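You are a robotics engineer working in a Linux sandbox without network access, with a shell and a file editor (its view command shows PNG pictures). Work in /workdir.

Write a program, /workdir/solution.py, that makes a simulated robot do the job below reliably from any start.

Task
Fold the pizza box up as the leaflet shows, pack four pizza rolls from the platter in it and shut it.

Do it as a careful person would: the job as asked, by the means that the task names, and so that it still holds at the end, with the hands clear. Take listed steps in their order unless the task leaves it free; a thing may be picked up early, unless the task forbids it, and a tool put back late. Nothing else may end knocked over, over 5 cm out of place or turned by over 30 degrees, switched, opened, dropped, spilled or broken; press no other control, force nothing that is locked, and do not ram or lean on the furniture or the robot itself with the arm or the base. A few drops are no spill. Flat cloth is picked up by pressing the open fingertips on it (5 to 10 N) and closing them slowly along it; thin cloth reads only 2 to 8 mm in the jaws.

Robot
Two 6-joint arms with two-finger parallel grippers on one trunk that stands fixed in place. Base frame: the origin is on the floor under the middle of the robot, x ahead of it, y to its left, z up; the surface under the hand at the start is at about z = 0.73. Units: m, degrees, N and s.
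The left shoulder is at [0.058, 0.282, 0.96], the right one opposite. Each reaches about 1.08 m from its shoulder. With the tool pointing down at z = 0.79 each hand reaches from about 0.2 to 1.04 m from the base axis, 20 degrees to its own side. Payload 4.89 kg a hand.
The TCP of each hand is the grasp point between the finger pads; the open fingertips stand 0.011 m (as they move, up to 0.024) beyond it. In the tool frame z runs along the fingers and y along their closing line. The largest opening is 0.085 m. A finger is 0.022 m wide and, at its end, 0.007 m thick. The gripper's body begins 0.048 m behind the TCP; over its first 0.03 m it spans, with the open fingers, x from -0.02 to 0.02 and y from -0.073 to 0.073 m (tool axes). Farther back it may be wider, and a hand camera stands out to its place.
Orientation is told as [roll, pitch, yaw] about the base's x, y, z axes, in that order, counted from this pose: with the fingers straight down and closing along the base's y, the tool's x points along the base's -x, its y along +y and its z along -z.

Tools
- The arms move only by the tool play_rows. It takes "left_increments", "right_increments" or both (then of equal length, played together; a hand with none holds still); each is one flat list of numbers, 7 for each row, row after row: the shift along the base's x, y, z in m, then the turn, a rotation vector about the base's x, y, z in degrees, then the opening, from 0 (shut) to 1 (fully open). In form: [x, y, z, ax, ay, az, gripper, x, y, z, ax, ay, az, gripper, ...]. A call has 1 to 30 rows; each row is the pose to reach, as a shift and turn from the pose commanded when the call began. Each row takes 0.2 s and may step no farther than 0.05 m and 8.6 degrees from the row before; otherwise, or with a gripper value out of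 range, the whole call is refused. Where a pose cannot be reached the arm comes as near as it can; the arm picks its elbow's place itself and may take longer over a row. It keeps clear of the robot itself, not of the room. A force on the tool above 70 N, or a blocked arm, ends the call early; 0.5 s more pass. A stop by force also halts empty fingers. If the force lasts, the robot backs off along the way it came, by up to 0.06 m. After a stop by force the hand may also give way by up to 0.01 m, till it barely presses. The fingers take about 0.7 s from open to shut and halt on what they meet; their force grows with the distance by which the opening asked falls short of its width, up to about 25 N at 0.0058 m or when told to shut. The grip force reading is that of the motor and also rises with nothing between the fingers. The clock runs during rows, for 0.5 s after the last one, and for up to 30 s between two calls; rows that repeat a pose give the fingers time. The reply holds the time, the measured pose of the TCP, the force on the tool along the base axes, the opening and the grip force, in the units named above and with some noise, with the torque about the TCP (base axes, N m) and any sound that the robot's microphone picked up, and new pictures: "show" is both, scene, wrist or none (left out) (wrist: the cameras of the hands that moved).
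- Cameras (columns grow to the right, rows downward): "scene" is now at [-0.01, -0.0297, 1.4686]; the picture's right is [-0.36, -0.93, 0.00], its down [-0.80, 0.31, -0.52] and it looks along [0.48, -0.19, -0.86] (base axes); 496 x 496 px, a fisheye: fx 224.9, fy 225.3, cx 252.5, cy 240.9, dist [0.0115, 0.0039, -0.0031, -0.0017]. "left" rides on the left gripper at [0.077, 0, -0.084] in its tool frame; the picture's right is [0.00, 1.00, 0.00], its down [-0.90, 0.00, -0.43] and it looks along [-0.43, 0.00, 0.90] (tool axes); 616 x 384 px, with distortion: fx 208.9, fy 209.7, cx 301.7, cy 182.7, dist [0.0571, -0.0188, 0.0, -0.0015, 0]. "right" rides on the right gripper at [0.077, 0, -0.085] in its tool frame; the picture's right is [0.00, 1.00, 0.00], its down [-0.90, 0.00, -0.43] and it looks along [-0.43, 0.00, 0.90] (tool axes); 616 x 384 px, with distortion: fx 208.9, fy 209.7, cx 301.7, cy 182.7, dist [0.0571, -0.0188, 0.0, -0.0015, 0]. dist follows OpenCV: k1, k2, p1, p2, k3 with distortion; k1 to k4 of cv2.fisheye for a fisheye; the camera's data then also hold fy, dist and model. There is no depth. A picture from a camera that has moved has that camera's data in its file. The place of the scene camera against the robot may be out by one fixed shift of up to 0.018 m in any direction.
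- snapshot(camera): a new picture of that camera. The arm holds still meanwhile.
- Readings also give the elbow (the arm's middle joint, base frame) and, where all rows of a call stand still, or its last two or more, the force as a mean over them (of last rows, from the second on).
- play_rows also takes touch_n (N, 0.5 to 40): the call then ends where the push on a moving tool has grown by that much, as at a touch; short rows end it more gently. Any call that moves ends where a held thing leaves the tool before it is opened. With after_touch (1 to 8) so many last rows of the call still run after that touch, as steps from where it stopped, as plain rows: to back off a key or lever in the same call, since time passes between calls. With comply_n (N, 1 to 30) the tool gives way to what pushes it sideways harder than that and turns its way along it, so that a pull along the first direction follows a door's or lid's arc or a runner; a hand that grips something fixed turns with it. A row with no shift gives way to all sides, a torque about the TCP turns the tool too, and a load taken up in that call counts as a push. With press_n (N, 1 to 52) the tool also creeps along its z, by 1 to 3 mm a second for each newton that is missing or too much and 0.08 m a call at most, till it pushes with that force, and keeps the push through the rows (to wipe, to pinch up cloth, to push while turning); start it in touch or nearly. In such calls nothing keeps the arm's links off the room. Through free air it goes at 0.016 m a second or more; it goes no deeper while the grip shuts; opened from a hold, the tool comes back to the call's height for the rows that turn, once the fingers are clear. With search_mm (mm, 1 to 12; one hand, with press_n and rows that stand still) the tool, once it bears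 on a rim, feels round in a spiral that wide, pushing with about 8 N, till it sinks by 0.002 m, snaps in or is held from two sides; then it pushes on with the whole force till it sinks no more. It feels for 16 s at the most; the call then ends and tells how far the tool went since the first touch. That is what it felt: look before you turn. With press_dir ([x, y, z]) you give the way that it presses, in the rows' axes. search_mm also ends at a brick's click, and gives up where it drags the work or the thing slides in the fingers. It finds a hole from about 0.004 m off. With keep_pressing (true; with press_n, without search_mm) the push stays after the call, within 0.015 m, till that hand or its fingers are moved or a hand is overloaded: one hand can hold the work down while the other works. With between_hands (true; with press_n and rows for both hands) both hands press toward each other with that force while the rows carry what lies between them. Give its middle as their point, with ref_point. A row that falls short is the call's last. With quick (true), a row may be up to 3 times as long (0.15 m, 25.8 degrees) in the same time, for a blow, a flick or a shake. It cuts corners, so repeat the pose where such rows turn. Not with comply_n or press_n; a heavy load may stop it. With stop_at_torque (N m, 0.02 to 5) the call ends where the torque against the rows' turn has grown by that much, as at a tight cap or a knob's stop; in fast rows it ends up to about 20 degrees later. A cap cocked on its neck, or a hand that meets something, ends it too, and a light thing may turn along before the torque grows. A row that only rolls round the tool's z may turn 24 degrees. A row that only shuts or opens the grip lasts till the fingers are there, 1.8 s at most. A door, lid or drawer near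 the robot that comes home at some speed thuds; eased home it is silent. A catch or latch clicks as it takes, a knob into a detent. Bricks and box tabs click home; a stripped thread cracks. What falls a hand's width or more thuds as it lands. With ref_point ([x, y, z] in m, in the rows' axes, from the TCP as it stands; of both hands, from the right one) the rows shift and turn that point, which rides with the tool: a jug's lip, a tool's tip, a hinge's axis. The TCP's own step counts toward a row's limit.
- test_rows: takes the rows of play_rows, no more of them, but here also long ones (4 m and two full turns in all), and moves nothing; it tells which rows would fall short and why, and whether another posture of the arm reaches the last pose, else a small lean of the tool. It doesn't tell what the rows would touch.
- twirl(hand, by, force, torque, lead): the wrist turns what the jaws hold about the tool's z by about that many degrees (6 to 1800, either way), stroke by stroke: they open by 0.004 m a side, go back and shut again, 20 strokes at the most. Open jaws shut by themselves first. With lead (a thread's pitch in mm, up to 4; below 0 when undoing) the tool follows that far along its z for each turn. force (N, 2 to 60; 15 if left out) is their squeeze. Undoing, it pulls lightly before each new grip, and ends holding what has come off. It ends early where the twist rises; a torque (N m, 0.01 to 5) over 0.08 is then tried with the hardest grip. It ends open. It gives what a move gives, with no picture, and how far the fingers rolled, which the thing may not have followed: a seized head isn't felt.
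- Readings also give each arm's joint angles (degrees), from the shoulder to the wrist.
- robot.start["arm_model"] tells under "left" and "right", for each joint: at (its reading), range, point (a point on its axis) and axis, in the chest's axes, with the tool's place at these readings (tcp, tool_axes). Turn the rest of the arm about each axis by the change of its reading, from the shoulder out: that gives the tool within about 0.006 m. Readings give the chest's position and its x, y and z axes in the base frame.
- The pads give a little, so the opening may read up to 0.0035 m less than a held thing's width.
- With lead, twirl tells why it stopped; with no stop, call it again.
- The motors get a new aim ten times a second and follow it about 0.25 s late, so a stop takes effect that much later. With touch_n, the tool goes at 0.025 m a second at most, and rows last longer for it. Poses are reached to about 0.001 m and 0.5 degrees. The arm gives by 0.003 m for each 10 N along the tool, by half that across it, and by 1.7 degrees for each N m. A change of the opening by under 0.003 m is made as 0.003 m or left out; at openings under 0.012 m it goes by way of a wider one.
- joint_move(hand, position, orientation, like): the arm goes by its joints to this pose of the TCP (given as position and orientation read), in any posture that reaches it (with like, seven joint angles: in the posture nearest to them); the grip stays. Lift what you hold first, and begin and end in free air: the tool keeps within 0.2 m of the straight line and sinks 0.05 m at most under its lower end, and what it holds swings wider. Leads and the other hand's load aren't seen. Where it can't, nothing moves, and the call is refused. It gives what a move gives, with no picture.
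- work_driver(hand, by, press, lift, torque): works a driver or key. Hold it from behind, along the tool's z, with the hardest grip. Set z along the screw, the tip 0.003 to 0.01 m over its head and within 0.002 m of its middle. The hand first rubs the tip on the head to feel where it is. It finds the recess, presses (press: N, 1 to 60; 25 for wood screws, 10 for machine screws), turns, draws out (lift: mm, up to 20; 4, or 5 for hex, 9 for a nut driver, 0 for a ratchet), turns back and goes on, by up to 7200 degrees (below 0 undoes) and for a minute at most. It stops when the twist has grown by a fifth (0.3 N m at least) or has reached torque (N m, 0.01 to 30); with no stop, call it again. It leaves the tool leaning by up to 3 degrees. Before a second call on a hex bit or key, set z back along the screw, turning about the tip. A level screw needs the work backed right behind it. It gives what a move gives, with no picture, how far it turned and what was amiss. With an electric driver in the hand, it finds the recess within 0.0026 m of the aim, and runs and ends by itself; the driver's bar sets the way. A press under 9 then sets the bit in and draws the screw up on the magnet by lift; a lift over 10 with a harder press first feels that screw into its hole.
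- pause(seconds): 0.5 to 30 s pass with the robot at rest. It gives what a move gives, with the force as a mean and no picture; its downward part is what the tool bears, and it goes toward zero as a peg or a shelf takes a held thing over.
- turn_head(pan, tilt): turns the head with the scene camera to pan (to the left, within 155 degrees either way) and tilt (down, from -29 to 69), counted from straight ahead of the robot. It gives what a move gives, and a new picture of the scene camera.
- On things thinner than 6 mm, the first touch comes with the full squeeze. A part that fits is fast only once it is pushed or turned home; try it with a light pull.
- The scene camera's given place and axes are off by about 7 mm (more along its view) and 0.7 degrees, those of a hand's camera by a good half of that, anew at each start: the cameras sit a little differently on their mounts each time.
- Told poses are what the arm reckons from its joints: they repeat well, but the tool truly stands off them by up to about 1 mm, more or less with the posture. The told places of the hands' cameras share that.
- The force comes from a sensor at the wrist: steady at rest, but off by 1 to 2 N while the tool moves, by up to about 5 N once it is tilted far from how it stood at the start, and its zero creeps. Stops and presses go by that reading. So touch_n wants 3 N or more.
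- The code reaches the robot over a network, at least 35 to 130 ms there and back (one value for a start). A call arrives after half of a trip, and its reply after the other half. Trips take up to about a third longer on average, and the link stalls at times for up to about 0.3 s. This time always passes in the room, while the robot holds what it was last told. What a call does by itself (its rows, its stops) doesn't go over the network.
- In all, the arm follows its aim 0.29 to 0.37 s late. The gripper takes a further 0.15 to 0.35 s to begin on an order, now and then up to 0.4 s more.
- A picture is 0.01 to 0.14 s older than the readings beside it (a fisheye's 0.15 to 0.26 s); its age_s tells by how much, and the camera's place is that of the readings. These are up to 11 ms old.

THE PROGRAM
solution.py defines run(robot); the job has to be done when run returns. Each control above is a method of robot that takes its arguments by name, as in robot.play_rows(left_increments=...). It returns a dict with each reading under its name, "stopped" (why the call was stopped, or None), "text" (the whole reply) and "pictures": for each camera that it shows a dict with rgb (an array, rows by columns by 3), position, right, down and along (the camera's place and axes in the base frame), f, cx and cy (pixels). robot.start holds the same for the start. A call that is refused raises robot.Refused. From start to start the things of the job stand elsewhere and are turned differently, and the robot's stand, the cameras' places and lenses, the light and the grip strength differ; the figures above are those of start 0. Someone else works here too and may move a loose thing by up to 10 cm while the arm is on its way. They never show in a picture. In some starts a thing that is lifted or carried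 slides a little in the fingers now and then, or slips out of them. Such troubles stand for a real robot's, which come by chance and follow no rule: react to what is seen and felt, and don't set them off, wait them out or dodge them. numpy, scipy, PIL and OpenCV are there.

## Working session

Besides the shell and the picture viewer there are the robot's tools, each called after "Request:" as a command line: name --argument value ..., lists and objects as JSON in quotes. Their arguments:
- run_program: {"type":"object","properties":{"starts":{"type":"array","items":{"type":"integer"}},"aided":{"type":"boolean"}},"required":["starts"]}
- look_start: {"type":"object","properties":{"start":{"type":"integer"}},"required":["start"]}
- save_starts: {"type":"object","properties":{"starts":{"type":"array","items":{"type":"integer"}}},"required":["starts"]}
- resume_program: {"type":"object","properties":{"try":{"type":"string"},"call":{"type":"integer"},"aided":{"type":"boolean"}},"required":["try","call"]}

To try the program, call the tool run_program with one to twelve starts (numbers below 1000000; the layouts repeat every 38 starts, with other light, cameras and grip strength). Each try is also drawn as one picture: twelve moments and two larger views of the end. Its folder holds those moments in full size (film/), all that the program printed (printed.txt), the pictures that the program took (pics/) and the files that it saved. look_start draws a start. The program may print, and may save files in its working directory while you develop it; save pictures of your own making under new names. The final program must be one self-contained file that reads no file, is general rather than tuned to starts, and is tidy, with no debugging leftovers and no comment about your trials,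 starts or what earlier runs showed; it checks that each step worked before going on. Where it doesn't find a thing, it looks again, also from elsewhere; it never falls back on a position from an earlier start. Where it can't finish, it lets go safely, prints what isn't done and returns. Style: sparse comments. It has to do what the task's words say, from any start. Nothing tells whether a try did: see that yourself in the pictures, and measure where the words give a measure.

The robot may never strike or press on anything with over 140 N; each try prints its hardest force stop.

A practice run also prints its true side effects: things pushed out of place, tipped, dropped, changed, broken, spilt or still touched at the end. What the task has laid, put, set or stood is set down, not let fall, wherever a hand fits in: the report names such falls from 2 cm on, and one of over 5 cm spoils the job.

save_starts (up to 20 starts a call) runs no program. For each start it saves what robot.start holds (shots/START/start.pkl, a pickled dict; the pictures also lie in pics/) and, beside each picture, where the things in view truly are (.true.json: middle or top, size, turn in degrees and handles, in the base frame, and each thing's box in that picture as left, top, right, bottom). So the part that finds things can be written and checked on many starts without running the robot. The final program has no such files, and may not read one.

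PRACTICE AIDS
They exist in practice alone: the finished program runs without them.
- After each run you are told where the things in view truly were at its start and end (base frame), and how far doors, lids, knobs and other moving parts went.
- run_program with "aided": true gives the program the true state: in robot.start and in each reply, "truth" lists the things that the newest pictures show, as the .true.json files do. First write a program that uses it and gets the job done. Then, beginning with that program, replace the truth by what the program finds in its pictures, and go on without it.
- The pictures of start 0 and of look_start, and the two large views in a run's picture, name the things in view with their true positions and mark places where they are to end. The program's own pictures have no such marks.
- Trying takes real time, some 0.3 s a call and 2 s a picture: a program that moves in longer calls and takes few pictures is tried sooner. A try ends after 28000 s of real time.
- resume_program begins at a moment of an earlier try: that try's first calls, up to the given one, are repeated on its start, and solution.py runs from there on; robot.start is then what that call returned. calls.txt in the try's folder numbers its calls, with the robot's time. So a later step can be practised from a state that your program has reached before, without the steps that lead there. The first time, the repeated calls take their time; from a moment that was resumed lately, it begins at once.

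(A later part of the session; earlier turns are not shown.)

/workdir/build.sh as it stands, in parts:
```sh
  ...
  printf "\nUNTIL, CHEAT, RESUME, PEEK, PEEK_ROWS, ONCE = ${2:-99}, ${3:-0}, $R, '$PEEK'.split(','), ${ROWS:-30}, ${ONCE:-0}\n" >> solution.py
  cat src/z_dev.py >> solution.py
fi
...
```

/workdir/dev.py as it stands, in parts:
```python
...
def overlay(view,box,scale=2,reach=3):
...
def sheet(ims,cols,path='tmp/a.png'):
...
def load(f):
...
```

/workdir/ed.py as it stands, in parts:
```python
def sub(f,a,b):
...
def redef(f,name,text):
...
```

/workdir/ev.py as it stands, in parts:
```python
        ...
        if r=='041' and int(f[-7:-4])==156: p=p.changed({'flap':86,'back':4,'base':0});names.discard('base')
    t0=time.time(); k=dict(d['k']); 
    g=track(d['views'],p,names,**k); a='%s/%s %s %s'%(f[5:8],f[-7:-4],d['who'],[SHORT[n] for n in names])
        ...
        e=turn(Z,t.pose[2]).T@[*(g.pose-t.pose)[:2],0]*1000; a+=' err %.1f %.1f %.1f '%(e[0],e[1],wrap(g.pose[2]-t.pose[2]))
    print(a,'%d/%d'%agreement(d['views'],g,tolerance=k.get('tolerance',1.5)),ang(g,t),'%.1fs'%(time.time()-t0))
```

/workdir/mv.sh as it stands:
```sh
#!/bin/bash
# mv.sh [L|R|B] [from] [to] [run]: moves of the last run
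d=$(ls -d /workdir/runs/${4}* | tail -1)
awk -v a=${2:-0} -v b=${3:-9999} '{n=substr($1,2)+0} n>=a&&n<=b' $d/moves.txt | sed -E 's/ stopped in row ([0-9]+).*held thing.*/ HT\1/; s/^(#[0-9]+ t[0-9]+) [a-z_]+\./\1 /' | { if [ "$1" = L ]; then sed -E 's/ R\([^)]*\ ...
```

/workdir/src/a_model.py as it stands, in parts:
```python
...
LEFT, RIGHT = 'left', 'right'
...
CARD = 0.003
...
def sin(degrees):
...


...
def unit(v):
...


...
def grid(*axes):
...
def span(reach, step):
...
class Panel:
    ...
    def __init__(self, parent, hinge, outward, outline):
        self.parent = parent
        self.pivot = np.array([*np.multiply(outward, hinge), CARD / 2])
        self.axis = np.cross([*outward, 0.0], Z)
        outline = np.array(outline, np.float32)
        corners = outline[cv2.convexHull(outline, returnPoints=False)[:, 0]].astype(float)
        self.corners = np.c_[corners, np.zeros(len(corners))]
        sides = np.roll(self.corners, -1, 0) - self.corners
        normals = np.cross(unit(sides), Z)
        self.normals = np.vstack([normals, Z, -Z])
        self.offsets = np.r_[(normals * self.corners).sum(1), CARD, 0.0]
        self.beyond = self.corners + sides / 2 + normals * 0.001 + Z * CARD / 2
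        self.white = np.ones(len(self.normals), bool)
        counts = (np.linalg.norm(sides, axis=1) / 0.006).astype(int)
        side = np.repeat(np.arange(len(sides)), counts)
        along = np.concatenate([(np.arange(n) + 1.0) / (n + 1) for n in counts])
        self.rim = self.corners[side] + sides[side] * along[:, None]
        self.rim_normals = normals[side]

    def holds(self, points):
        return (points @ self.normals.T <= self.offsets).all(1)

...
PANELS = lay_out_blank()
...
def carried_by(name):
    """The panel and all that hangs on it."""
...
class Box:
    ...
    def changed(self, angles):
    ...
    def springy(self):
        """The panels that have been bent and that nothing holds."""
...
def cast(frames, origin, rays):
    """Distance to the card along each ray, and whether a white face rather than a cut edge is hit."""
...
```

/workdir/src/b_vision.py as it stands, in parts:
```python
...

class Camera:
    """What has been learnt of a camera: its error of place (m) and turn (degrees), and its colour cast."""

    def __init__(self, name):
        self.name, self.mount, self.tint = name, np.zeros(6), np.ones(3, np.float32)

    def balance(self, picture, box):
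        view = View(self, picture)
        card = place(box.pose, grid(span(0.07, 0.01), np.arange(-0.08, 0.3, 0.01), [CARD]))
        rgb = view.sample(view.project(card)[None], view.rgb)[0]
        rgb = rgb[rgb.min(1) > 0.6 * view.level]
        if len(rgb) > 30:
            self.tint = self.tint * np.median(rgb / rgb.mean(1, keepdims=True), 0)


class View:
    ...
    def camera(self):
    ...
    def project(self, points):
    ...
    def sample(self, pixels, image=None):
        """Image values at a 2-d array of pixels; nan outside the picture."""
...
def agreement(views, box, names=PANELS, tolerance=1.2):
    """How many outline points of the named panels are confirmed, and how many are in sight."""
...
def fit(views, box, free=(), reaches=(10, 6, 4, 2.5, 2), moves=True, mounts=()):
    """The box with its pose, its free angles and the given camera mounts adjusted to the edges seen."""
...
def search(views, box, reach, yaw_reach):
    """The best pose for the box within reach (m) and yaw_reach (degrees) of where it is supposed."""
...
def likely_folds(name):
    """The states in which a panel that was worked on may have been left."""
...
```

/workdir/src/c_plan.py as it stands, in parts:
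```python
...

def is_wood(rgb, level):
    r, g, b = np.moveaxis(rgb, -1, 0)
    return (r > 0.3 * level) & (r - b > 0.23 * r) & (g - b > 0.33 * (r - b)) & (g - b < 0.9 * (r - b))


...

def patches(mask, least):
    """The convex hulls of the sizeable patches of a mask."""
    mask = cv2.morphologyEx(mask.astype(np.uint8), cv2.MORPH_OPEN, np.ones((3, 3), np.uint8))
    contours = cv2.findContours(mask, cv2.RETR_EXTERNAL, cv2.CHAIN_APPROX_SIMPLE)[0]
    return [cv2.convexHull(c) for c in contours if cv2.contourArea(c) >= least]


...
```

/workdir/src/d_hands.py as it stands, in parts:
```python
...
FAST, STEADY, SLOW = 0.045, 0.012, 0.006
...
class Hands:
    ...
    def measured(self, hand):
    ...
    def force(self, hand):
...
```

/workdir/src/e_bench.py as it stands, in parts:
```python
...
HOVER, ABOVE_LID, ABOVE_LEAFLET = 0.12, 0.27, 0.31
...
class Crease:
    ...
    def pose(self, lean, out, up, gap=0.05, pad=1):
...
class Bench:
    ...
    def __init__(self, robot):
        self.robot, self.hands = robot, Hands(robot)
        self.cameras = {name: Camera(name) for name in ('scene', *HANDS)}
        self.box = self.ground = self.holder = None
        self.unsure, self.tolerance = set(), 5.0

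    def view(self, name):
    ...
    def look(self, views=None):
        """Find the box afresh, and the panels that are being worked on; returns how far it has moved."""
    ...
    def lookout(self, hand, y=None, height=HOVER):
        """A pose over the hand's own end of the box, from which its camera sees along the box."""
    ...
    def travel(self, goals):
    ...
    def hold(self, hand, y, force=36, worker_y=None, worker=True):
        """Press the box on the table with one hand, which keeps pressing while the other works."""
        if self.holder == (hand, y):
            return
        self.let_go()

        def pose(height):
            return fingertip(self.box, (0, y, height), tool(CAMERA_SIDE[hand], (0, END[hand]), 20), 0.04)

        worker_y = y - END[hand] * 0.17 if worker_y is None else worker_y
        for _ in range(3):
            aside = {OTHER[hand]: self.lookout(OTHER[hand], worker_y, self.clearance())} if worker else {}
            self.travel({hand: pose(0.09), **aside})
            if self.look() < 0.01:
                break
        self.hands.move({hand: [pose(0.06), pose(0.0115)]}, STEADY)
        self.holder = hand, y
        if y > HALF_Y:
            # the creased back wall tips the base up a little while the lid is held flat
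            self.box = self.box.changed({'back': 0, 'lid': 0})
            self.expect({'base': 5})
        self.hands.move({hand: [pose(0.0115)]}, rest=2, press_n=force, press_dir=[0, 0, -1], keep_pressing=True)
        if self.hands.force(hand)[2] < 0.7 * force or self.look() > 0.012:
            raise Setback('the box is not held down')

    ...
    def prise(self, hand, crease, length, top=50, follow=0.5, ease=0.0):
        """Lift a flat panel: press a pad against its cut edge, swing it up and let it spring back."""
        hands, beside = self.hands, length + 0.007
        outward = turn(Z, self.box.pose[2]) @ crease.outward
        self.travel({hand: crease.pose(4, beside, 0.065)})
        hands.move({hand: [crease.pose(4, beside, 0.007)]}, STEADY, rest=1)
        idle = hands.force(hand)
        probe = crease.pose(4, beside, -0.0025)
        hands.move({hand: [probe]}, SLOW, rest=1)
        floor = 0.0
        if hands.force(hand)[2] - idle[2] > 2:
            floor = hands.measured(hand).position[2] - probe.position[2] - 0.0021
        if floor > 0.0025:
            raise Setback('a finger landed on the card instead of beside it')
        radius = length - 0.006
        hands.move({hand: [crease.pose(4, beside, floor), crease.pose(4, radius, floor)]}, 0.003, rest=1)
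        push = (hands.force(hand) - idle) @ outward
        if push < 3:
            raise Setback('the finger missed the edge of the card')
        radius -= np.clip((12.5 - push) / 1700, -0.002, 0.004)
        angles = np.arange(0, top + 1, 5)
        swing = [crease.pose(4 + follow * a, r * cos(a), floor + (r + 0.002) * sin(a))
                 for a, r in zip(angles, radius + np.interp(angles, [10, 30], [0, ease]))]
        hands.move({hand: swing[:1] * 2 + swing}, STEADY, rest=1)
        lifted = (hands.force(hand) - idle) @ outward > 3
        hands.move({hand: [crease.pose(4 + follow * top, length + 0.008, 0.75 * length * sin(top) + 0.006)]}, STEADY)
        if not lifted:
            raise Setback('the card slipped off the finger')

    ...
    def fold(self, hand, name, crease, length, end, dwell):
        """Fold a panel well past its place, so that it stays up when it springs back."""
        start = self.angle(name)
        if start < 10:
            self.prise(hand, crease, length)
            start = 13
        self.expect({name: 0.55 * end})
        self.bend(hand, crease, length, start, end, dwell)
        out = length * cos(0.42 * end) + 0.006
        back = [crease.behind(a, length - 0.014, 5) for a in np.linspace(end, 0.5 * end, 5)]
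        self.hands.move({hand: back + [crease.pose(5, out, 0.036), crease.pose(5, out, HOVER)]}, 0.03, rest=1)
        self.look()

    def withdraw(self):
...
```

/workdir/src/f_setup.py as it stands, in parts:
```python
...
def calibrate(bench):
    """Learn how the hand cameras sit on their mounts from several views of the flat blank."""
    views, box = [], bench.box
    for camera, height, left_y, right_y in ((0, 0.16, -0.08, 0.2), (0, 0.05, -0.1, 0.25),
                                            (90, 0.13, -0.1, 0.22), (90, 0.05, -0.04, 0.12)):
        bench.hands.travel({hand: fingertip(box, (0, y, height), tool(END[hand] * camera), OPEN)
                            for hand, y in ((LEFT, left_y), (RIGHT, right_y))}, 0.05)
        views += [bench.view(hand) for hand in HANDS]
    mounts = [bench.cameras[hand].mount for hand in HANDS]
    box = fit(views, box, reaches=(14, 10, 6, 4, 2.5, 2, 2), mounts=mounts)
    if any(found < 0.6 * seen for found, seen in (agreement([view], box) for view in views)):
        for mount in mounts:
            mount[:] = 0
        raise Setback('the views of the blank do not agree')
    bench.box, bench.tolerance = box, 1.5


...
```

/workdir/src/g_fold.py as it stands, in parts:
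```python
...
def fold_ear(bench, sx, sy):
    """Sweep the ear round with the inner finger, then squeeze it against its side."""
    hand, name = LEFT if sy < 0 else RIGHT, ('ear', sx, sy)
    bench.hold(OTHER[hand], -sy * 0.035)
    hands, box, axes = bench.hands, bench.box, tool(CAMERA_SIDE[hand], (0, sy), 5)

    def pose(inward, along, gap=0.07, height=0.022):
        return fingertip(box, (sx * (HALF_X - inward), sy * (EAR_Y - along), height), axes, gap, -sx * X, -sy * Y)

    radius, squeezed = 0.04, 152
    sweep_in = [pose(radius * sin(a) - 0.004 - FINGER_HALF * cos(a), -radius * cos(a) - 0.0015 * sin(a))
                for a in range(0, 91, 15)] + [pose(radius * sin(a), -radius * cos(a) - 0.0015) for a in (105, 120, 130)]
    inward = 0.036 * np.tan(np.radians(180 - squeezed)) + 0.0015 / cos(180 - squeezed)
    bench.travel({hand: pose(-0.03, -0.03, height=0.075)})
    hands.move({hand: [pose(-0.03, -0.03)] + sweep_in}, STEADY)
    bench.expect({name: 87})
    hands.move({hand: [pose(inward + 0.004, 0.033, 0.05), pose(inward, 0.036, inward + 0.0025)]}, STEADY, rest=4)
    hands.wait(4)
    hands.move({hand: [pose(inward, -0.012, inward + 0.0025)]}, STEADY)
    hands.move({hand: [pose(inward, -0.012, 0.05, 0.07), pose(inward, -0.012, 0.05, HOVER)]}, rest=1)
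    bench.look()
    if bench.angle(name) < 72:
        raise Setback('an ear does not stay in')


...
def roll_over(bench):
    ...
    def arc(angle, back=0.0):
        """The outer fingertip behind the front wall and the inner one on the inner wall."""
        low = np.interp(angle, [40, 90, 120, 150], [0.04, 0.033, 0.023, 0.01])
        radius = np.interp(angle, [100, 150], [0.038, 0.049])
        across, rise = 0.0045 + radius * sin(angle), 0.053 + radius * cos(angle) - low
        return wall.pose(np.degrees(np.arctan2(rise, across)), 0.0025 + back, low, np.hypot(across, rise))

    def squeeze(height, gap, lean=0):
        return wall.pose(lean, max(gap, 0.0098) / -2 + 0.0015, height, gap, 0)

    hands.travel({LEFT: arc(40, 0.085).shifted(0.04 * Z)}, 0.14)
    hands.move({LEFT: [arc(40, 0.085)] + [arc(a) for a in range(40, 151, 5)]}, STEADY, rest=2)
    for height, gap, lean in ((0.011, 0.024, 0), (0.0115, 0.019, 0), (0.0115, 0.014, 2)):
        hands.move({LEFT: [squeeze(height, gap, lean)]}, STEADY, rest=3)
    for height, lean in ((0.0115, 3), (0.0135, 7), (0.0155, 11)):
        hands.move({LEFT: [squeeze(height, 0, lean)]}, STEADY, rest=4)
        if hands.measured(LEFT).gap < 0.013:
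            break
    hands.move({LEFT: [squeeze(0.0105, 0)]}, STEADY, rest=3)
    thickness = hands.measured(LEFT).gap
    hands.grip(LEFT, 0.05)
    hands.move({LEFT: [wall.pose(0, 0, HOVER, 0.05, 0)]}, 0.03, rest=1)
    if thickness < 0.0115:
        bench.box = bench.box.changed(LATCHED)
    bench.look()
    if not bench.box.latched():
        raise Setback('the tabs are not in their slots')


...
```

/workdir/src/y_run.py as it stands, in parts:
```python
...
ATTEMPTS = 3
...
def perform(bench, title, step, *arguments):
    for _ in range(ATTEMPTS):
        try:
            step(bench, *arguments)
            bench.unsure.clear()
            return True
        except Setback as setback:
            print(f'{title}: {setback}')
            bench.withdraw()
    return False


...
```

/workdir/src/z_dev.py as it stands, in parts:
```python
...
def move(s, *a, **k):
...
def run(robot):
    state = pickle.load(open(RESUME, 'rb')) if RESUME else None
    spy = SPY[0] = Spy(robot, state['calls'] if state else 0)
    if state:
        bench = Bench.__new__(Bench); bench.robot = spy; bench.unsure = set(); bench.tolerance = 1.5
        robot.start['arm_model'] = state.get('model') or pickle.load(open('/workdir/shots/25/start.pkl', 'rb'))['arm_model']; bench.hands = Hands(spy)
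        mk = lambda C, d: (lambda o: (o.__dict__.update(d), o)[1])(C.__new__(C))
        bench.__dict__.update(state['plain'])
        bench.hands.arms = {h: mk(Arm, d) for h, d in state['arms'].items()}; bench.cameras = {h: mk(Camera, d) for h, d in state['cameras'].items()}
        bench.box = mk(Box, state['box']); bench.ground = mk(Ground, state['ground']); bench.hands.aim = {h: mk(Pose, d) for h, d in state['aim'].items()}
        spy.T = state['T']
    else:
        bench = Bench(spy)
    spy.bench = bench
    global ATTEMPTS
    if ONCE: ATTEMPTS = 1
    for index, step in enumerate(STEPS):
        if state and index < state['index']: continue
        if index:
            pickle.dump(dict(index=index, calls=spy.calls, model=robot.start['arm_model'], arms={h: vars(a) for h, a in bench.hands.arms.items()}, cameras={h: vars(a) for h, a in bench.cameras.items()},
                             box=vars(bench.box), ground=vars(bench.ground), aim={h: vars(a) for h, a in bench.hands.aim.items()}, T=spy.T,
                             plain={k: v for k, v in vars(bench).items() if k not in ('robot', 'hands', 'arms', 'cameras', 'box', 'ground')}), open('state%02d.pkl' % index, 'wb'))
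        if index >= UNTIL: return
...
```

Request:
run_program --starts '[0]' --aided true

```text
start 0: the program ran to its end; ended at 495 s after 264 calls; force stops 0; side effects: none; picture: runs/042_start0/film.png
truly, at the start (base frame, m): pizza box middle [0.675, -0.1, 0.731], turned 122.0 degrees; pizza roll middle [0.95, 0.065, 0.745], turned -105.0 degrees; pizza box inside top [0.674, -0.101, 0.733], turned 122.0 degrees; pizza roll middle [0.885, 0.13, 0.745], turned 115.0 degrees; pizza roll middle [0.945, 0.189, 0.745], turned 45.0 degrees; pizza roll middle [1.01, 0.124, 0.745], turned -175.0 degrees; pizza box back wall middle [0.575, -0.162, 0.731], turned to -0.0 degrees (shut 90.0, open 0.0); pizza box left back ear middle [0.634, -0.257, 0.731], turned to 0.0 degrees (shut 90.0, open 0.0); pizza box lid middle [0.48, -0.22, 0.731], turned to 0.0 degrees (shut 90.0, open 0.0); pizza box left lid wing middle [0.53, -0.309, 0.731], turned to 0.0 degrees (shut 90.0, open 0.0); pizza box left side middle [0.734, -0.196, 0.731], turned to 0.0 degrees (shut 90.0, open 0.0); pizza box right back ear middle [0.517, -0.066, 0.731], turned to 0.0 degrees (shut 90.0, open 0.0); pizza box right lid wing middle [0.424, -0.135, 0.731], turned to 0.0 degrees (shut 90.0, open 0.0); pizza box lid flap middle [0.388, -0.277, 0.731], turned to 0.0 degrees (shut 90.0, open 0.0); pizza box right side middle [0.616, -0.005, 0.731], turned to 0.0 degrees (shut 90.0, open 0.0); pizza box right front ear middle [0.717, 0.057, 0.731], turned to -0.0 degrees (shut 90.0, open 0.0)
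truly, at the end (base frame, m): pizza box middle [0.64, -0.077, 0.731], turned 147.0 degrees; pizza roll middle [0.95, 0.065, 0.745], turned -105.0 degrees; pizza box inside top [0.639, -0.079, 0.733], turned 147.0 degrees; pizza roll middle [0.885, 0.13, 0.745], turned 115.0 degrees; pizza roll middle [0.945, 0.189, 0.745], turned 45.0 degrees; pizza roll middle [1.01, 0.124, 0.745], turned -175.0 degrees; pizza box wall top middle [0.689, -0.003, 0.783], turned to 81.3 degrees (shut 90.0, open 0.0); pizza box inner wall middle [0.687, -0.007, 0.758], turned to 97.8 degrees (shut 90.0, open 0.0); pizza box front wall middle [0.691, -0.001, 0.757], turned to 89.5 degrees (shut 90.0, open 0.0); pizza box lid flap middle [0.471, -0.334, 0.775], turned to 102.9 degrees (shut 90.0, open 0.0); pizza box left lid wing middle [0.589, -0.319, 0.765], turned to 64.7 degrees (shut 90.0, open 0.0); pizza box right lid wing middle [0.437, -0.219, 0.764], turned to 62.8 degrees (shut 90.0, open 0.0); pizza box lid middle [0.514, -0.268, 0.746], turned to -1.0 degrees (shut 90.0, open 0.0); pizza box left back ear middle [0.639, -0.185, 0.757], turned to 84.6 degrees (shut 90.0, open 0.0); pizza box right back ear middle [0.542, -0.12, 0.757], turned to 86.9 degrees (shut 90.0, open 0.0); pizza box right side middle [0.568, -0.029, 0.757], turned to 89.7 degrees (shut 90.0, open 0.0)
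truly, parts that move: pizza box back wall turns from 90 (shut) to 0 (open) degrees: -0 at the start, -0 to 88.5 on the way, 6.9 at the end; pizza box left back ear turns from 90 (shut) to 0 (open) degrees: 0 at the start, -31.6 to 151 on the way, 84.6 at the end; pizza box lid turns from 90 (shut) to 0 (open) degrees: 0 at the start, -1.3 to 6.8 on the way, -1 at the end; pizza box left lid wing turns from 90 (shut) to 0 (open) degrees: 0 at the start, 0 to 113.5 on the way, 64.7 at the end; pizza box left side turns from 90 (shut) to 0 (open) degrees: 0 at the start, 0 to 147.7 on the way, 89.8 at the end; pizza box right back ear turns from 90 (shut) to 0 (open) degrees: 0 at the start, -26.8 to 149.7 on the way, 86.9 at the end; pizza box right lid wing turns from 90 (shut) to 0 (open) degrees: 0 at the start, 0 to 110.2 on the way, 62.8 at the end; pizza box lid flap turns from 90 (shut) to 0 (open) degrees: 0 at the start, 0 to 172 on the way, 102.9 at the end
#41 t54 slide_to_workplace 358/376 err 4.5 -0.5 0.2 BAD 0.1s
[1] #53 t64 raise the left side [  0.634  -0.075 144.803]
  #56 t66 hold 300/302 err 0.5 0.8 0.1 0.1s
  #60 t71 hold 182/190 err 0.8 0.5 0.3 0.1s
  #71 t100 fold 157/179 err 0.4 0.5 0.2 LBE=-12/-14 LFE=-13/-14 LS=87/87 0.3s
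[2] #71 t100 raise the right side [  0.634  -0.075 144.673]
  #82 t128 fold 114/129 err -0.3 -1.1 0.1 RBE=3/-11 RFE=11/-11 RS=82/86 BAD 0.3s
[3] #82 t128 fold in the left back ear [  0.638  -0.076 145.5  ]
  #90 t146 fold_ear 122/168 err 0.2 0.5 0.0 LBE=83/85 0.2s
[4] #90 t146 fold in the right back ear [  0.638  -0.076 145.418]
  #98 t163 fold_ear 129/150 err 0.5 0.6 -0.1 RBE=86/87 0.2s
[5] #98 t163 fold in the left front ear [  0.638  -0.076 145.428]
  #102 t168 hold 210/229 err 0.3 0.9 0.1 0.1s
  #106 t172 hold 172/203 err 0.4 0.8 0.1 0.1s
  #114 t190 fold_ear 152/208 err 0.0 1.4 -0.0 LFE=0/88 BAD 0.2s
[6] #114 t190 fold in the right front ear [  0.638  -0.075 145.772]
  #122 t206 fold_ear 170/218 err 0.4 0.7 0.1 RFE=0/88 BAD 0.2s
[7] #122 t206 raise the front wall [  0.639  -0.076 145.772]
  #137 t244 raise_front 133/183 err 0.8 -0.1 0.3 FW=50/47 0.5s
[8] #137 t244 roll the front wall over [  0.638  -0.075 146.362]
   #148 roll_over.grip heard: click, click
  #151 t274 roll_over 82/96 err 0.9 -0.3 0.5 FW=90/90 0.7s
[9] #151 t274 raise the back wall [  0.639  -0.074 146.372]
  #156 t282 hold 199/230 err 0.8 0.9 0.1 0.1s
  #160 t286 hold 127/150 err 1.4 0.9 0.2 0.2s
  #176 t328 hold 100/123 err 2.2 -0.1 0.3 FL=76/84 0.2s
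  #180 t332 hold LOST LID=0/7 FL=76/83 TILT=5/6 BAD 1.0s
  #183 t336 raise_back 134/141 err 1.6 0.6 0.3 FL=47/48 TILT=5/6 0.4s
[10] #183 t336 fold the flap [  0.638  -0.077 146.483]
  #189 t356 fold 109/119 err 1.3 0.9 0.2 FL=92/103 BAD 0.3s
[11] #189 t356 fold the left wing [  0.64   -0.077 146.147]
  #200 t382 fold 100/131 err 0.8 0.9 -0.0 LW=64/65 0.3s
[12] #200 t382 fold the right wing [  0.638  -0.078 146.144]
fold the right wing: the card slipped off the finger
  #215 t410 hold 129/133 err 0.9 1.7 0.0 0.2s
  #219 t414 hold 75/129 err 1.9 0.3 0.2 TILT=6/6 0.3s
  #230 t440 fold 90/149 err 1.0 0.1 0.0 RW=64/63 TILT=5/6 0.4s
[13] #230 t440 raise the lid [  0.639  -0.077 146.551]
  #234 t446 hold 169/205 err 0.6 1.5 0.0 0.2s
raise the lid: the box is not held down
  #245 t463 hold 170/205 err 0.3 1.4 0.0 0.1s
raise the lid: the box is not held down
  #256 t480 hold 187/211 err 0.5 1.3 0.1 0.2s
raise the lid: the box is not held down
Not done: raise the lid
```

```bash
cd /workdir; ./mv.sh B 200 238 | cut -c1-200; ./mv.sh L 138 150; grep -n "press" runs/042*/calls.txt | tail -3 | cut -c1-300
```

```text
#201 t385 travel L(-1.1 179.2 6.0) F(3.9 -0.3 35.1) g42.4 R(107.0 245.3 66.4) F(-0.4 0.2 -0.3) g49.6
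#202 t387 prise L(-1.0 179.1 6.0) F(4.3 -0.6 35.3) g42.4 R(106.9 244.9 9.0) F(-0.1 0.2 0.0) g49.6
#203 t388 prise L(-0.9 179.2 6.0) F(3.9 -0.8 35.2) g42.4 R(107.2 244.6 2.0) F(0.6 1.0 7.4) g50.4
#204 t391 prise L(-1.0 179.2 6.0) F(3.9 -0.8 35.2) g42.4 R(97.5 245.1 2.6) F(10.4 -1.9 -0.1) g52.0
#205 t394 prise L(-1.2 179.1 6.0) F(3.8 -0.8 35.6) g42.4 R(82.9 244.8 42.4) F(-1.0 1.0 -1.2) g49.6
#206 t395 prise L(-1.2 179.1 6.0) F(3.7 -1.1 35.0) g42.4 R(110.7 245.2 42.9) F(-0.8 1.2 -1.2) g49.6
#207 t397 let_go L(1.1 179.3 26.3) F(-0.4 -0.7 -1.0) g40.4 R(110.1 245.1 42.6) F(-1.0 1.3 -1.2) g49.6 HT4
#208 t398 let_go L(-0.9 178.7 46.6) F(-0.4 -0.9 -0.7) g40.4 R(110.1 245.1 42.6) F(-1.0 1.1 -1.2) g49.6
#209 t400 grip L(-1.0 178.1 47.1) F(-0.6 -0.8 -0.5) g52.4 R(110.1 245.1 42.6) F(-0.9 1.2 -1.0) g49.6
#210 t402 grip L(-1.0 178.1 47.1) F(-0.4 -0.9 -0.6) g52.4 R(112.2 245.5 44.7) F(-1.1 1.4 -1.1) g61.6
#211 t404 back_off L(-1.0 161.3 94.7) F(-0.5 -0.9 -0.5) g52.4 R(136.6 245.6 89.0) F(-1.0 1.3 -1.4) g61.6
#212 t407 travel L(-0.6 -79.5 269.8) F(-0.4 -0.4 -0.7) g49.2 R(-0.4 179.7 270.5) F(-0.2 -0.5 -0.4) g49.6
#213 t410 travel L(0.7 179.9 90.6) F(-0.4 -1.0 -0.3) g40.4 R(0.5 350.7 119.6) F(-0.4 -0.9 -0.4) g49.6
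#216 t412 hold L(-0.5 180.1 11.7) F(-0.2 -0.7 0.1) g40.4 R(1.3 350.1 119.7) F(-0.2 -0.6 -0.3) g49.6
#217 t414 hold L(-1.1 180.3 6.3) F(5.8 -1.1 25.5) g42.0 R(1.7 350.1 120.0) F(-0.4 -0.7 -0.2) g49.6
#220 t418 travel L(-2.2 180.7 5.9) F(6.6 1.1 35.4) g43.2 R(106.4 244.6 66.7) F(-0.6 -0.2 0.4) g49.6
#221 t420 prise L(-2.1 180.7 5.9) F(6.9 1.4 35.6) g43.2 R(107.6 244.7 8.6) F(-0.7 0.1 0.1) g49.6
#222 t422 prise L(-2.1 180.7 5.9) F(6.7 1.2 35.2) g43.2 R(107.4 244.6 1.9) F(0.8 1.1 8.2) g50.8
#223 t424 prise L(-2.2 180.7 5.9) F(6.4 1.1 34.9) g43.2 R(97.4 245.1 2.3) F(9.2 -2.2 0.0) g51.6
#224 t427 prise L(-2.7 180.6 5.9) F(4.7 1.1 34.3) g43.2 R(87.3 245.4 42.2) F(10.1 3.4 1.9) g52.0
#225 t428 prise L(-2.8 180.7 5.9) F(4.7 0.5 34.4) g43.2 R(111.0 245.1 42.7) F(-1.1 1.4 -0.9) g49.6
#226 t433 bend L(-2.7 180.6 5.9) F(4.8 0.9 34.4) g43.2 R(44.6 245.0 31.0) F(4.0 0.9 4.0) g50.8
#227 t437 wait L(-2.7 180.6 5.9) F(4.7 0.8 34.4) g43.2 R(44.8 244.9 30.6) F(3.1 0.9 3.7) g50.4
#228 t440 fold L(-2.7 180.7 5.8) F(4.9 0.5 34.8) g43.2 R(90.9 245.2 121.9) F(-0.2 0.2 -0.5) g49.6
#231 t442 let_go L(1.0 180.8 27.1) F(-0.3 -0.9 -0.4) g40.0 R(91.9 245.2 121.3) F(-0.2 0.2 -0.6) g49.6 HT5
#232 t446 travel L(-0.2 -39.5 90.1) F(-0.6 -0.9 -0.2) g39.6 R(1.0 279.9 119.8) F(-0.1 -0.3 -0.5) g49.6
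#235 t448 hold L(0.1 -40.8 11.4) F(-0.3 -0.9 -0.4) g39.6 R(1.2 279.2 119.7) F(0.2 -0.6 -0.6) g49.6
#236 t450 hold L(-0.8 -40.6 6.1) F(4.3 0.8 24.7) g41.6 R(1.6 279.5 120.1) F(-0.3 -0.5 -0.7) g49.6
#237 t451 let_go L(-0.4 -40.5 27.9) F(-0.6 -0.9 -0.6) g38.8 R(1.2 279.2 119.8) F(-0.1 -0.6 -0.7) g49.6 HT4
#238 t452 let_go L(-1.2 -40.5 45.7) F(-0.3 -0.7 -0.7) g38.8 R(1.2 279.2 119.8) F(-0.1 -0.6 -0.6) g49.6
#138 t248 travel L(-0.0 -164.4 100.7) F(-0.7 -1.9 0.2) g51.2
#139 t255 roll_over L(-0.9 -74.6 24.3) F(-0.3 -0.8 4.7) g38.4
#140 t257 roll_over L(-1.0 -78.7 13.1) F(1.3 0.5 1.4) g29.6 HT6
#141 t258 roll_over L(-1.0 -81.4 12.9) F(-1.9 -0.9 2.6) g24.0
#142 t260 roll_over L(-0.8 -81.7 12.9) F(-2.6 3.9 2.7) g23.6
#143 t262 roll_over L(-0.9 -83.7 12.8) F(-3.1 7.3 3.0) g20.0
#144 t264 roll_over L(-1.0 -84.8 13.0) F(-0.7 9.4 2.8) g18.0
#145 t266 roll_over L(-0.8 -86.3 12.9) F(-4.5 5.0 -0.3) g14.4
#146 t267 roll_over L(-0.6 -86.2 13.2) F(-5.5 7.0 -1.0) g14.8
#147 t269 roll_over L(-0.4 -88.6 13.2) F(0.7 0.1 7.2) g10.8
#148 t272 grip L(-0.4 -88.7 16.7) F(0.1 -0.1 -0.3) g50.4 heard: click, click
#149 t274 roll_over L(-0.2 -92.2 119.7) F(-0.4 0.0 -0.4) g50.4
```

```bash
cd /workdir && python3 - <<'E'
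from dev import *
ims=[]
for k in ['042/82','042/114','042/189']:
    d=load(k); b=fit(d['views'],d['true'],reaches=(4,3,2))
    ims+=[overlay(v,b,1.5) for v in d['views']]
sheet(ims,2)
E
```

```text
(no output)
```

View /workdir/tmp/a.png

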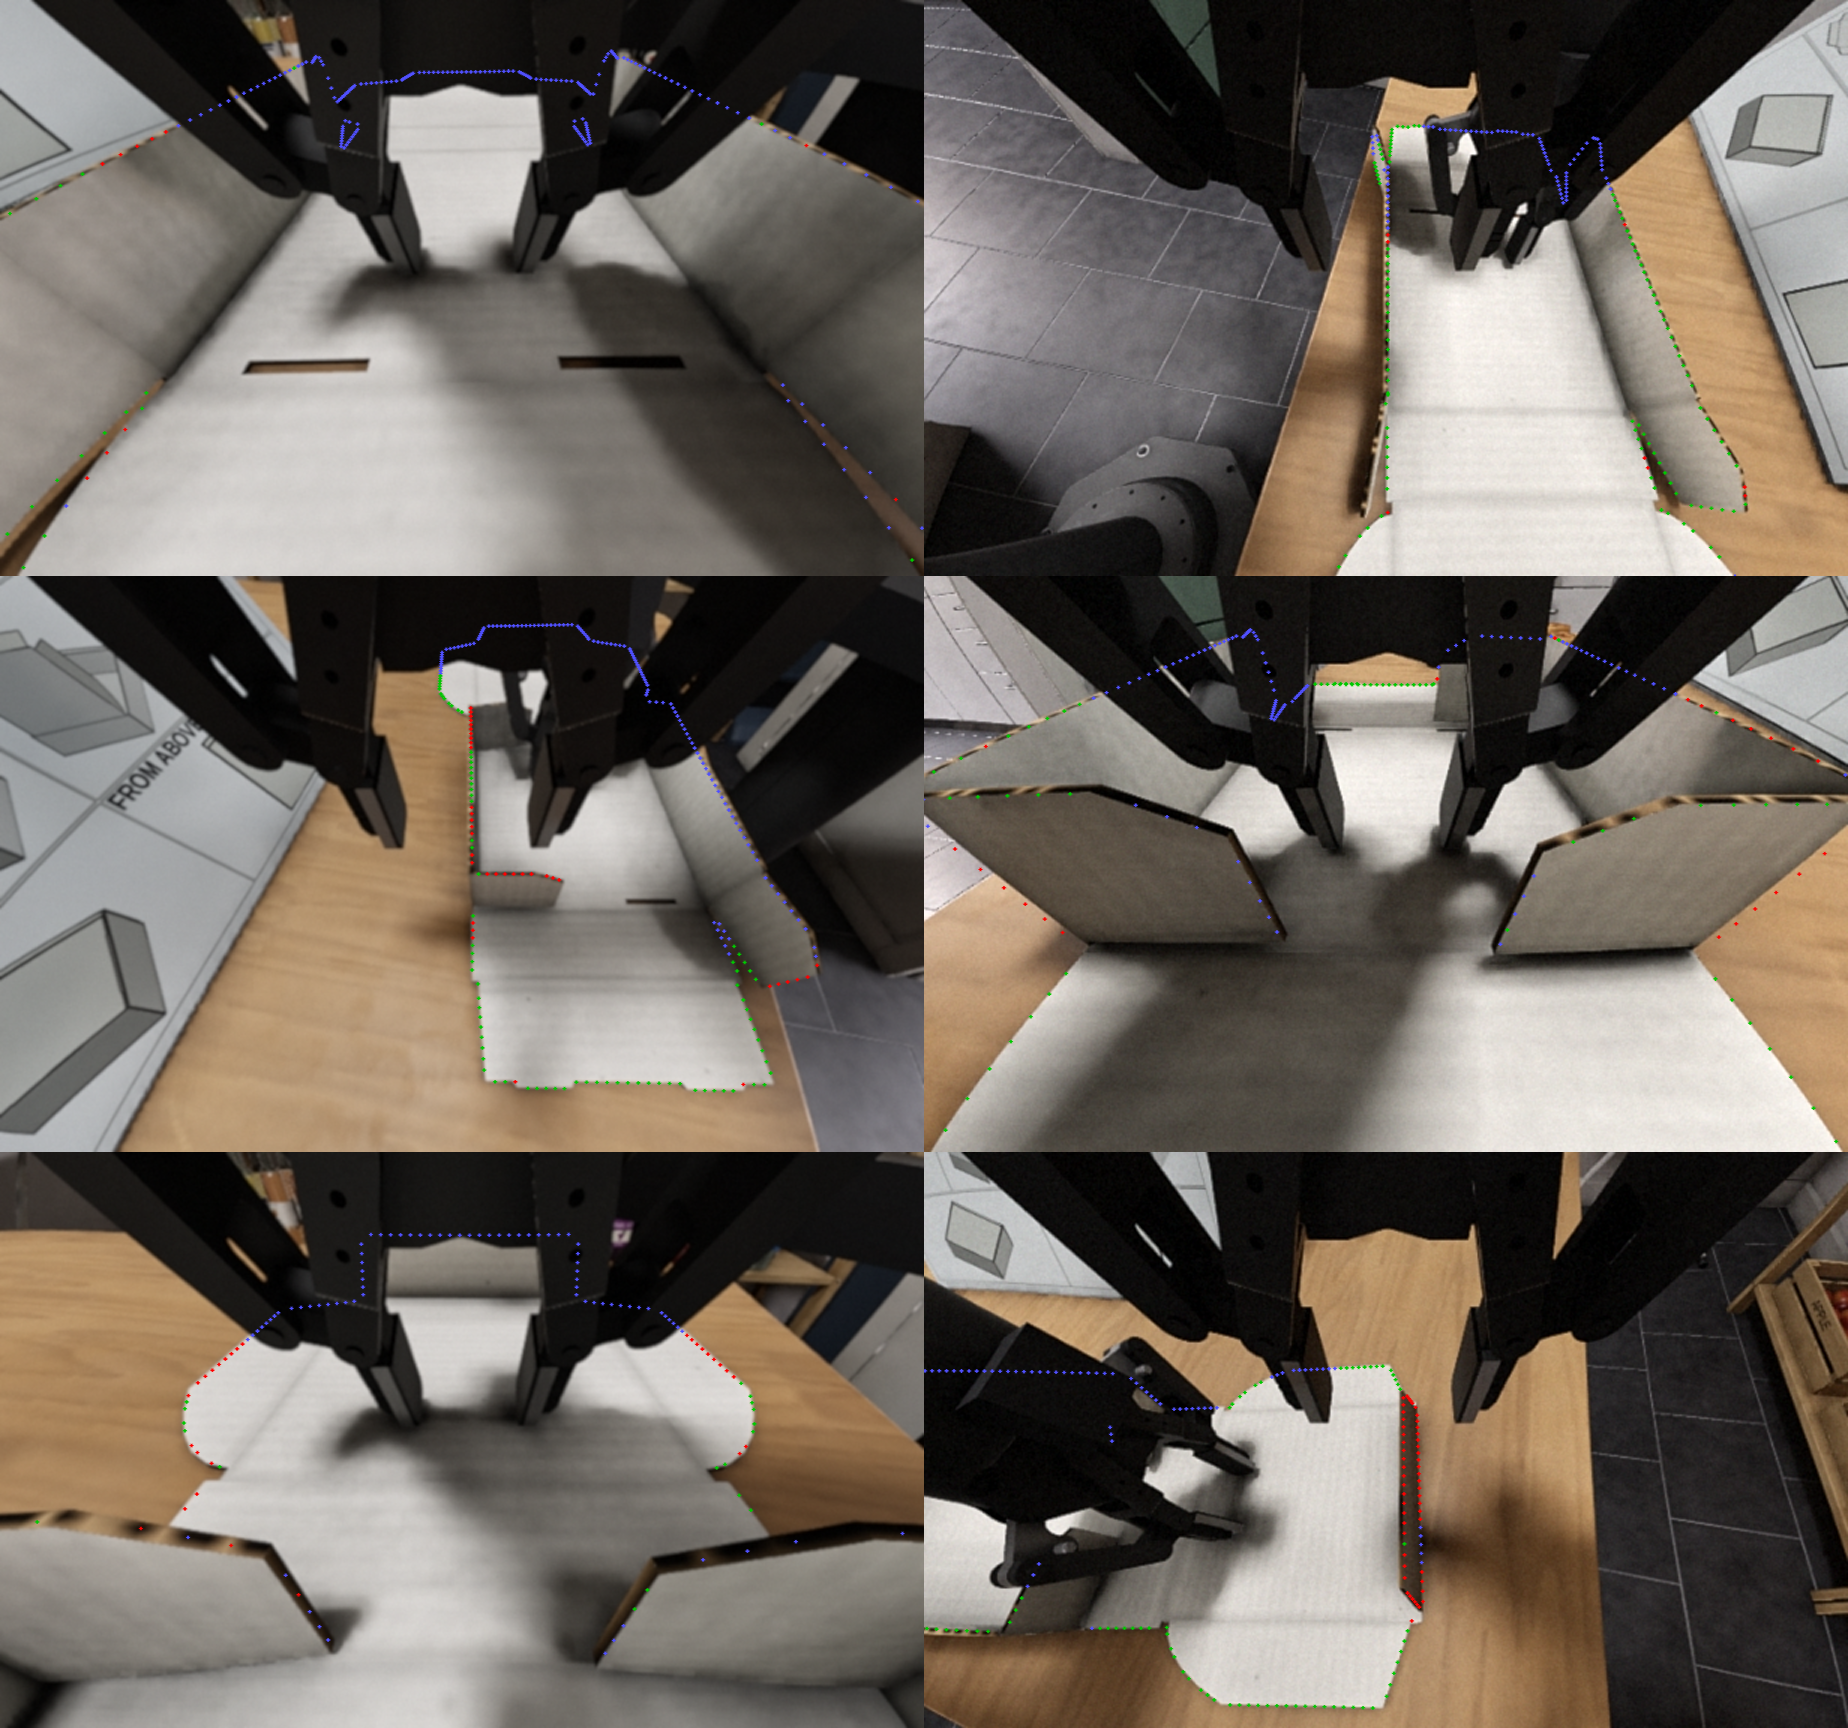

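```bash
cd /workdir && python3 - <<'E'
from ed import *
sub('a_model.py',"""        self.rim_normals = normals[side]
""","""        self.rim_normals = normals[side]
        face = self.corners.mean(0) + grid(span(0.1, 0.008), span(0.1, 0.008), [CARD / 2])
        self.face = face[self.holds(face)]
""")
s=open('src/c_plan.py').read()
i=s.index('def is_wood'); j=s.index('def patches')
colours=s[i:j]; open('src/c_plan.py','w').write(s[:i]+s[j:])
sub('b_vision.py','class Camera:',colours+'class Camera:')
redef('b_vision.py','scan','''
def cover(view, box, names):
    """White minus wood where the named panels would be the only card in sight."""
    frames, origin = box.frames(), view.camera()[0]
    points = np.vstack([PANELS[name].face @ frames[name][0].T + frames[name][1] for name in names])
    normals = np.vstack([np.tile(frames[name][0][:, 2], (len(PANELS[name].face), 1)) for name in names])
    rays, pixels = unit(points - origin), view.project(points)[None]
    alone = np.isinf(cast({name: frame for name, frame in frames.items() if name not in names}, origin, rays)[0])
    evidence = 1.0 * (view.sample(pixels)[0] > 0.6) - is_wood(view.sample(pixels, view.rgb)[0], view.level)
    return (evidence * np.abs((rays * normals).sum(1)))[alone].sum()


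def scan(views, box, name):
    """The box with the state of one panel that the views bear out best."""
    def merit(angles):
        candidate, names = box.changed(angles), carried_by(name)
        found, seen = agreement(views, candidate, names, tolerance=2.5)
        return (found - 0.25 * seen + sum(cover(view, candidate, names) for view in views)
                - 0.15 * sum(abs(angle - box.angles[n]) for n, angle in angles.items()))

    return box.changed(max([{}] + likely_folds(name), key=merit))
''')
redef('b_vision.py','track','''
def track(views, box, unsure=(), tolerance=2.0):
    """The box as the views show it, with the unsure panels looked for afresh; None if they do not confirm it."""
    best, best_merit = None, 0
    for reach in (0, 0.12):
        guess = search(views, box, reach, 32) if reach else box
        guess = fit(views, guess, reaches=np.array([6, 2]) + tolerance)
        for name in PANELS:
            if name in unsure:
                guess = scan(views, guess, name)
        guess = fit(views, guess, guess.springy(), reaches=np.array([4, 2, 0.5, 0]) + tolerance)
        found, seen = agreement(views, guess, tolerance=tolerance)
        if found > 30 and found - 0.5 * seen > best_merit:
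            best, best_merit = guess, found - 0.5 * seen + 5
        if found > max(30, 0.8 * seen):
            break
    return best
''')
sub('f_setup.py','bench.box, bench.tolerance = box, 1.5','bench.box, bench.tolerance = box, 2.0')
sub('z_dev.py','bench.tolerance = 1.5','bench.tolerance = 2.0; bench.attempt = 0')
sub('z_dev.py',"        bench.__dict__.update(state['plain'])","        bench.__dict__.update(state['plain']); bench.tolerance = 2.0")
sub('e_bench.py',"""        if self.hands.force(hand)[2] < 0.7 * force or self.look() > 0.012:""","""        if self.hands.force(hand)[2] < 0.5 * force or worker and self.look() > 0.012:""")
sub('e_bench.py',"self.unsure, self.tolerance = set(), 5.0","self.unsure, self.tolerance, self.attempt = set(), 5.0, 0")
sub('e_bench.py',"radius -= np.clip((12.5 - push) / 1700, -0.002, 0.004)","radius -= np.clip((12.5 + 1.5 * self.attempt - push) / 1700, -0.002, 0.005)")
sub('y_run.py',"    for _ in range(ATTEMPTS):","    for bench.attempt in range(ATTEMPTS):")
sub('e_bench.py',"""[crease.pose(5, out, 0.036), crease.pose(5, out, HOVER)]}, 0.03, rest=1)
        self.look()
""","""[crease.pose(5, out, 0.036), crease.pose(5, out, 0.08)]}, 0.03)
        self.inspect(hand, crease.origin[1] + 0.03)

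    def inspect(self, hand, y):
        self.travel({hand: self.lookout(hand, y)})
        self.look()
""")
sub('g_fold.py',"""    hands.move({hand: [pose(inward, -0.012, 0.05, 0.07), pose(inward, -0.012, 0.05, HOVER)]}, rest=1)
    bench.look()
""","""    hands.move({hand: [pose(inward, -0.012, 0.05, 0.07)]})
    bench.inspect(hand, sy * 0.075)
""")
sub('g_fold.py',"""[0.04, 0.033, 0.023, 0.01])
        radius = np.interp(angle, [100, 150], [0.038, 0.049])""","""[0.04, 0.033, 0.022, 0.0075])
        radius = np.interp(angle, [100, 150], [0.038, 0.051])""")
sub('g_fold.py',"""((0.011, 0.024, 0), (0.0115, 0.019, 0), (0.0115, 0.014, 2)):""","""((0.0085, 0.025, 0), (0.0095, 0.019, 0), (0.01, 0.014, 2)):""")
sub('g_fold.py',"""((0.0115, 3), (0.0135, 7), (0.0155, 11)):""","""((0.0105, 4), (0.012, 8), (0.014, 11)):""")
sub('g_fold.py',"""        if hands.measured(LEFT).gap < 0.013:""","""        if hands.measured(LEFT).gap < 0.0105 + 0.036 * sin(lean):""")
sub('g_fold.py',"""    hands.move({LEFT: [squeeze(0.0105, 0)]}, STEADY, rest=3)""","""    hands.move({LEFT: [squeeze(0.0095, 0)]}, STEADY, rest=3)""")
sub('g_fold.py',"if thickness < 0.0115:","if thickness < 0.013:")
E
sed -i "s/k=dict(d\['k'\]); /k=dict(tolerance=5 if d['who'] in ('survey','slide_to_workplace') else 2)/; s/ang(g,t)/ang(g,t,4)/" ev.py
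sed -i "s/    t0=time.time(); k=/    if int(r)>41 and d['fresh']: t=t.changed({n:p.angles[n] for n in PANELS if n not in d['fresh']+['base']})\n    t0=time.time(); k=/" ev.py
python3 ev.py 042 041 039 034 2>&1 | grep -v "\[\] err -\?[01]\.. -\?[01]\.. -\?0\..  [0-9/]*  0"
```

```text
042/004 survey [] err 4.3 0.8 -0.0  527/534  0.2s
042/007 slide_to_workplace [] err 4.0 -1.3 -0.1  262/292  0.2s
042/013 slide_to_workplace [] err 4.3 0.4 0.0  354/374  0.5s
042/016 slide_to_workplace [] err 4.3 -1.7 -0.0  257/289  0.2s
042/023 slide_to_workplace [] err 4.5 -0.2 0.1  354/364  0.2s
042/026 slide_to_workplace [] err 4.5 -1.5 -0.1  259/290  0.2s
042/032 slide_to_workplace [] err 4.4 -0.0 0.2  358/368  0.2s
042/035 slide_to_workplace [] err 4.5 -1.3 -0.1  260/290  0.2s
042/041 slide_to_workplace [] err 4.4 -0.5 0.2  358/376  0.2s
042/071 fold ['LBE', 'LS', 'LFE'] err 0.4 0.5 0.2  137/161  0.8s
042/082 fold ['RBE', 'RFE', 'RS'] err -0.4 -1.2 0.1  127/135 RBE=3/-11 RS=82/86 0.8s
042/090 fold_ear ['LBE'] err 0.2 0.5 0.0  123/168  0.9s
042/098 fold_ear ['RBE'] err 0.5 0.6 -0.1  129/150  0.4s
042/114 fold_ear ['LFE'] err -0.0 1.4 -0.0  166/204  0.3s
042/122 fold_ear ['RFE'] err 0.5 0.7 0.1  182/214  0.3s
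042/137 raise_front ['FW'] err 0.7 -0.2 0.2  99/125 IW=40/2 WT=59/47 FW=55/47 1.7s
042/151 roll_over ['FW'] err 0.9 -0.3 0.5  85/96  0.8s
042/176 hold ['FL'] err 2.2 -0.1 0.3  105/119  0.3s
042/180 hold ['TILT', 'FL'] err 0.7 -1.0 -0.0  33/61 LID=0/7 1.2s
042/183 raise_back ['TILT', 'FL'] err 1.6 0.6 0.3  137/141  0.6s
042/189 fold ['FL'] err 1.3 0.9 0.2  109/119 FL=92/103 0.4s
042/200 fold ['LW'] err 0.8 0.9 -0.0  105/131  0.4s
042/219 hold ['TILT'] err 1.9 0.3 0.2  80/129  0.8s
042/230 fold ['TILT', 'RW'] err 1.0 0.1 0.0  93/150  1.2s
041/125 roll_over ['FW'] err -1.0 -1.5 -0.0  90/105  1.1s
041/160 hold ['TILT'] err -1.7 0.9 -0.4  41/73 BW=0/5 LID=0/5 TILT=4/0 0.7s
041/163 raise_back ['TILT', 'FL'] err -0.0 1.3 0.3  146/147 BW=0/5 TILT=5/0 0.5s
041/169 fold ['TILT', 'FL'] err -0.2 1.4 0.2  126/146 BW=0/5 FL=95/103 0.5s
041/180 fold ['TILT', 'LW'] err -0.6 0.8 0.2  119/139 BW=0/5 TILT=5/0 0.5s
041/191 fold ['TILT', 'RW'] err -0.4 0.3 0.1  112/172 BW=0/5 1.1s
041/201 raise_lid ['BW'] LOST
041/214 raise_lid ['BW'] err 0.2 1.2 -0.3  87/124 BW=23/5 LID=45/18 FL=102/96 4.3s
039/111 raise_front ['FW'] err -0.8 1.3 0.0  87/124 IW=43/4 WT=62/46 FW=58/47 2.1s
039/127 roll_over ['FW'] err -0.8 0.6 0.1  146/176  1.1s
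034/004 survey [] err -5.1 2.9 0.1  554/560  0.2s
034/044 fold ['LS'] err -1.6 -0.8 0.2  189/194  0.3s
034/055 fold ['RS'] err -1.4 -0.7 -0.2  139/158 RS=82/86 0.3s
034/062 fold_ear ['LBE', 'LS'] err -1.7 -0.6 -0.1  159/173  0.6s
034/069 fold_ear ['RBE', 'RS'] err -1.0 -0.4 -0.0  151/171  0.6s
034/084 fold_ear ['LS', 'LFE'] err -1.2 1.3 0.1  177/209  0.6s
034/091 fold_ear ['RFE', 'RS'] err -1.0 1.1 -0.1  173/216  0.6s
034/106 raise_front ['FW'] err -0.9 -1.1 0.2  95/128 IW=54/12 WT=52/37 FW=56/48 2.4s
034/115 hold [] err -1.1 -1.3 0.1  122/165 IW=14/21 WT=39/50 0.5s
034/130 roll_over ['FW'] err -1.3 0.3 0.0  126/159 IW=53/36 2.3s
034/148 roll_over ['FW'] err -0.7 -0.9 0.3  134/160 IW=40/52 WT=59/50 1.2s
```

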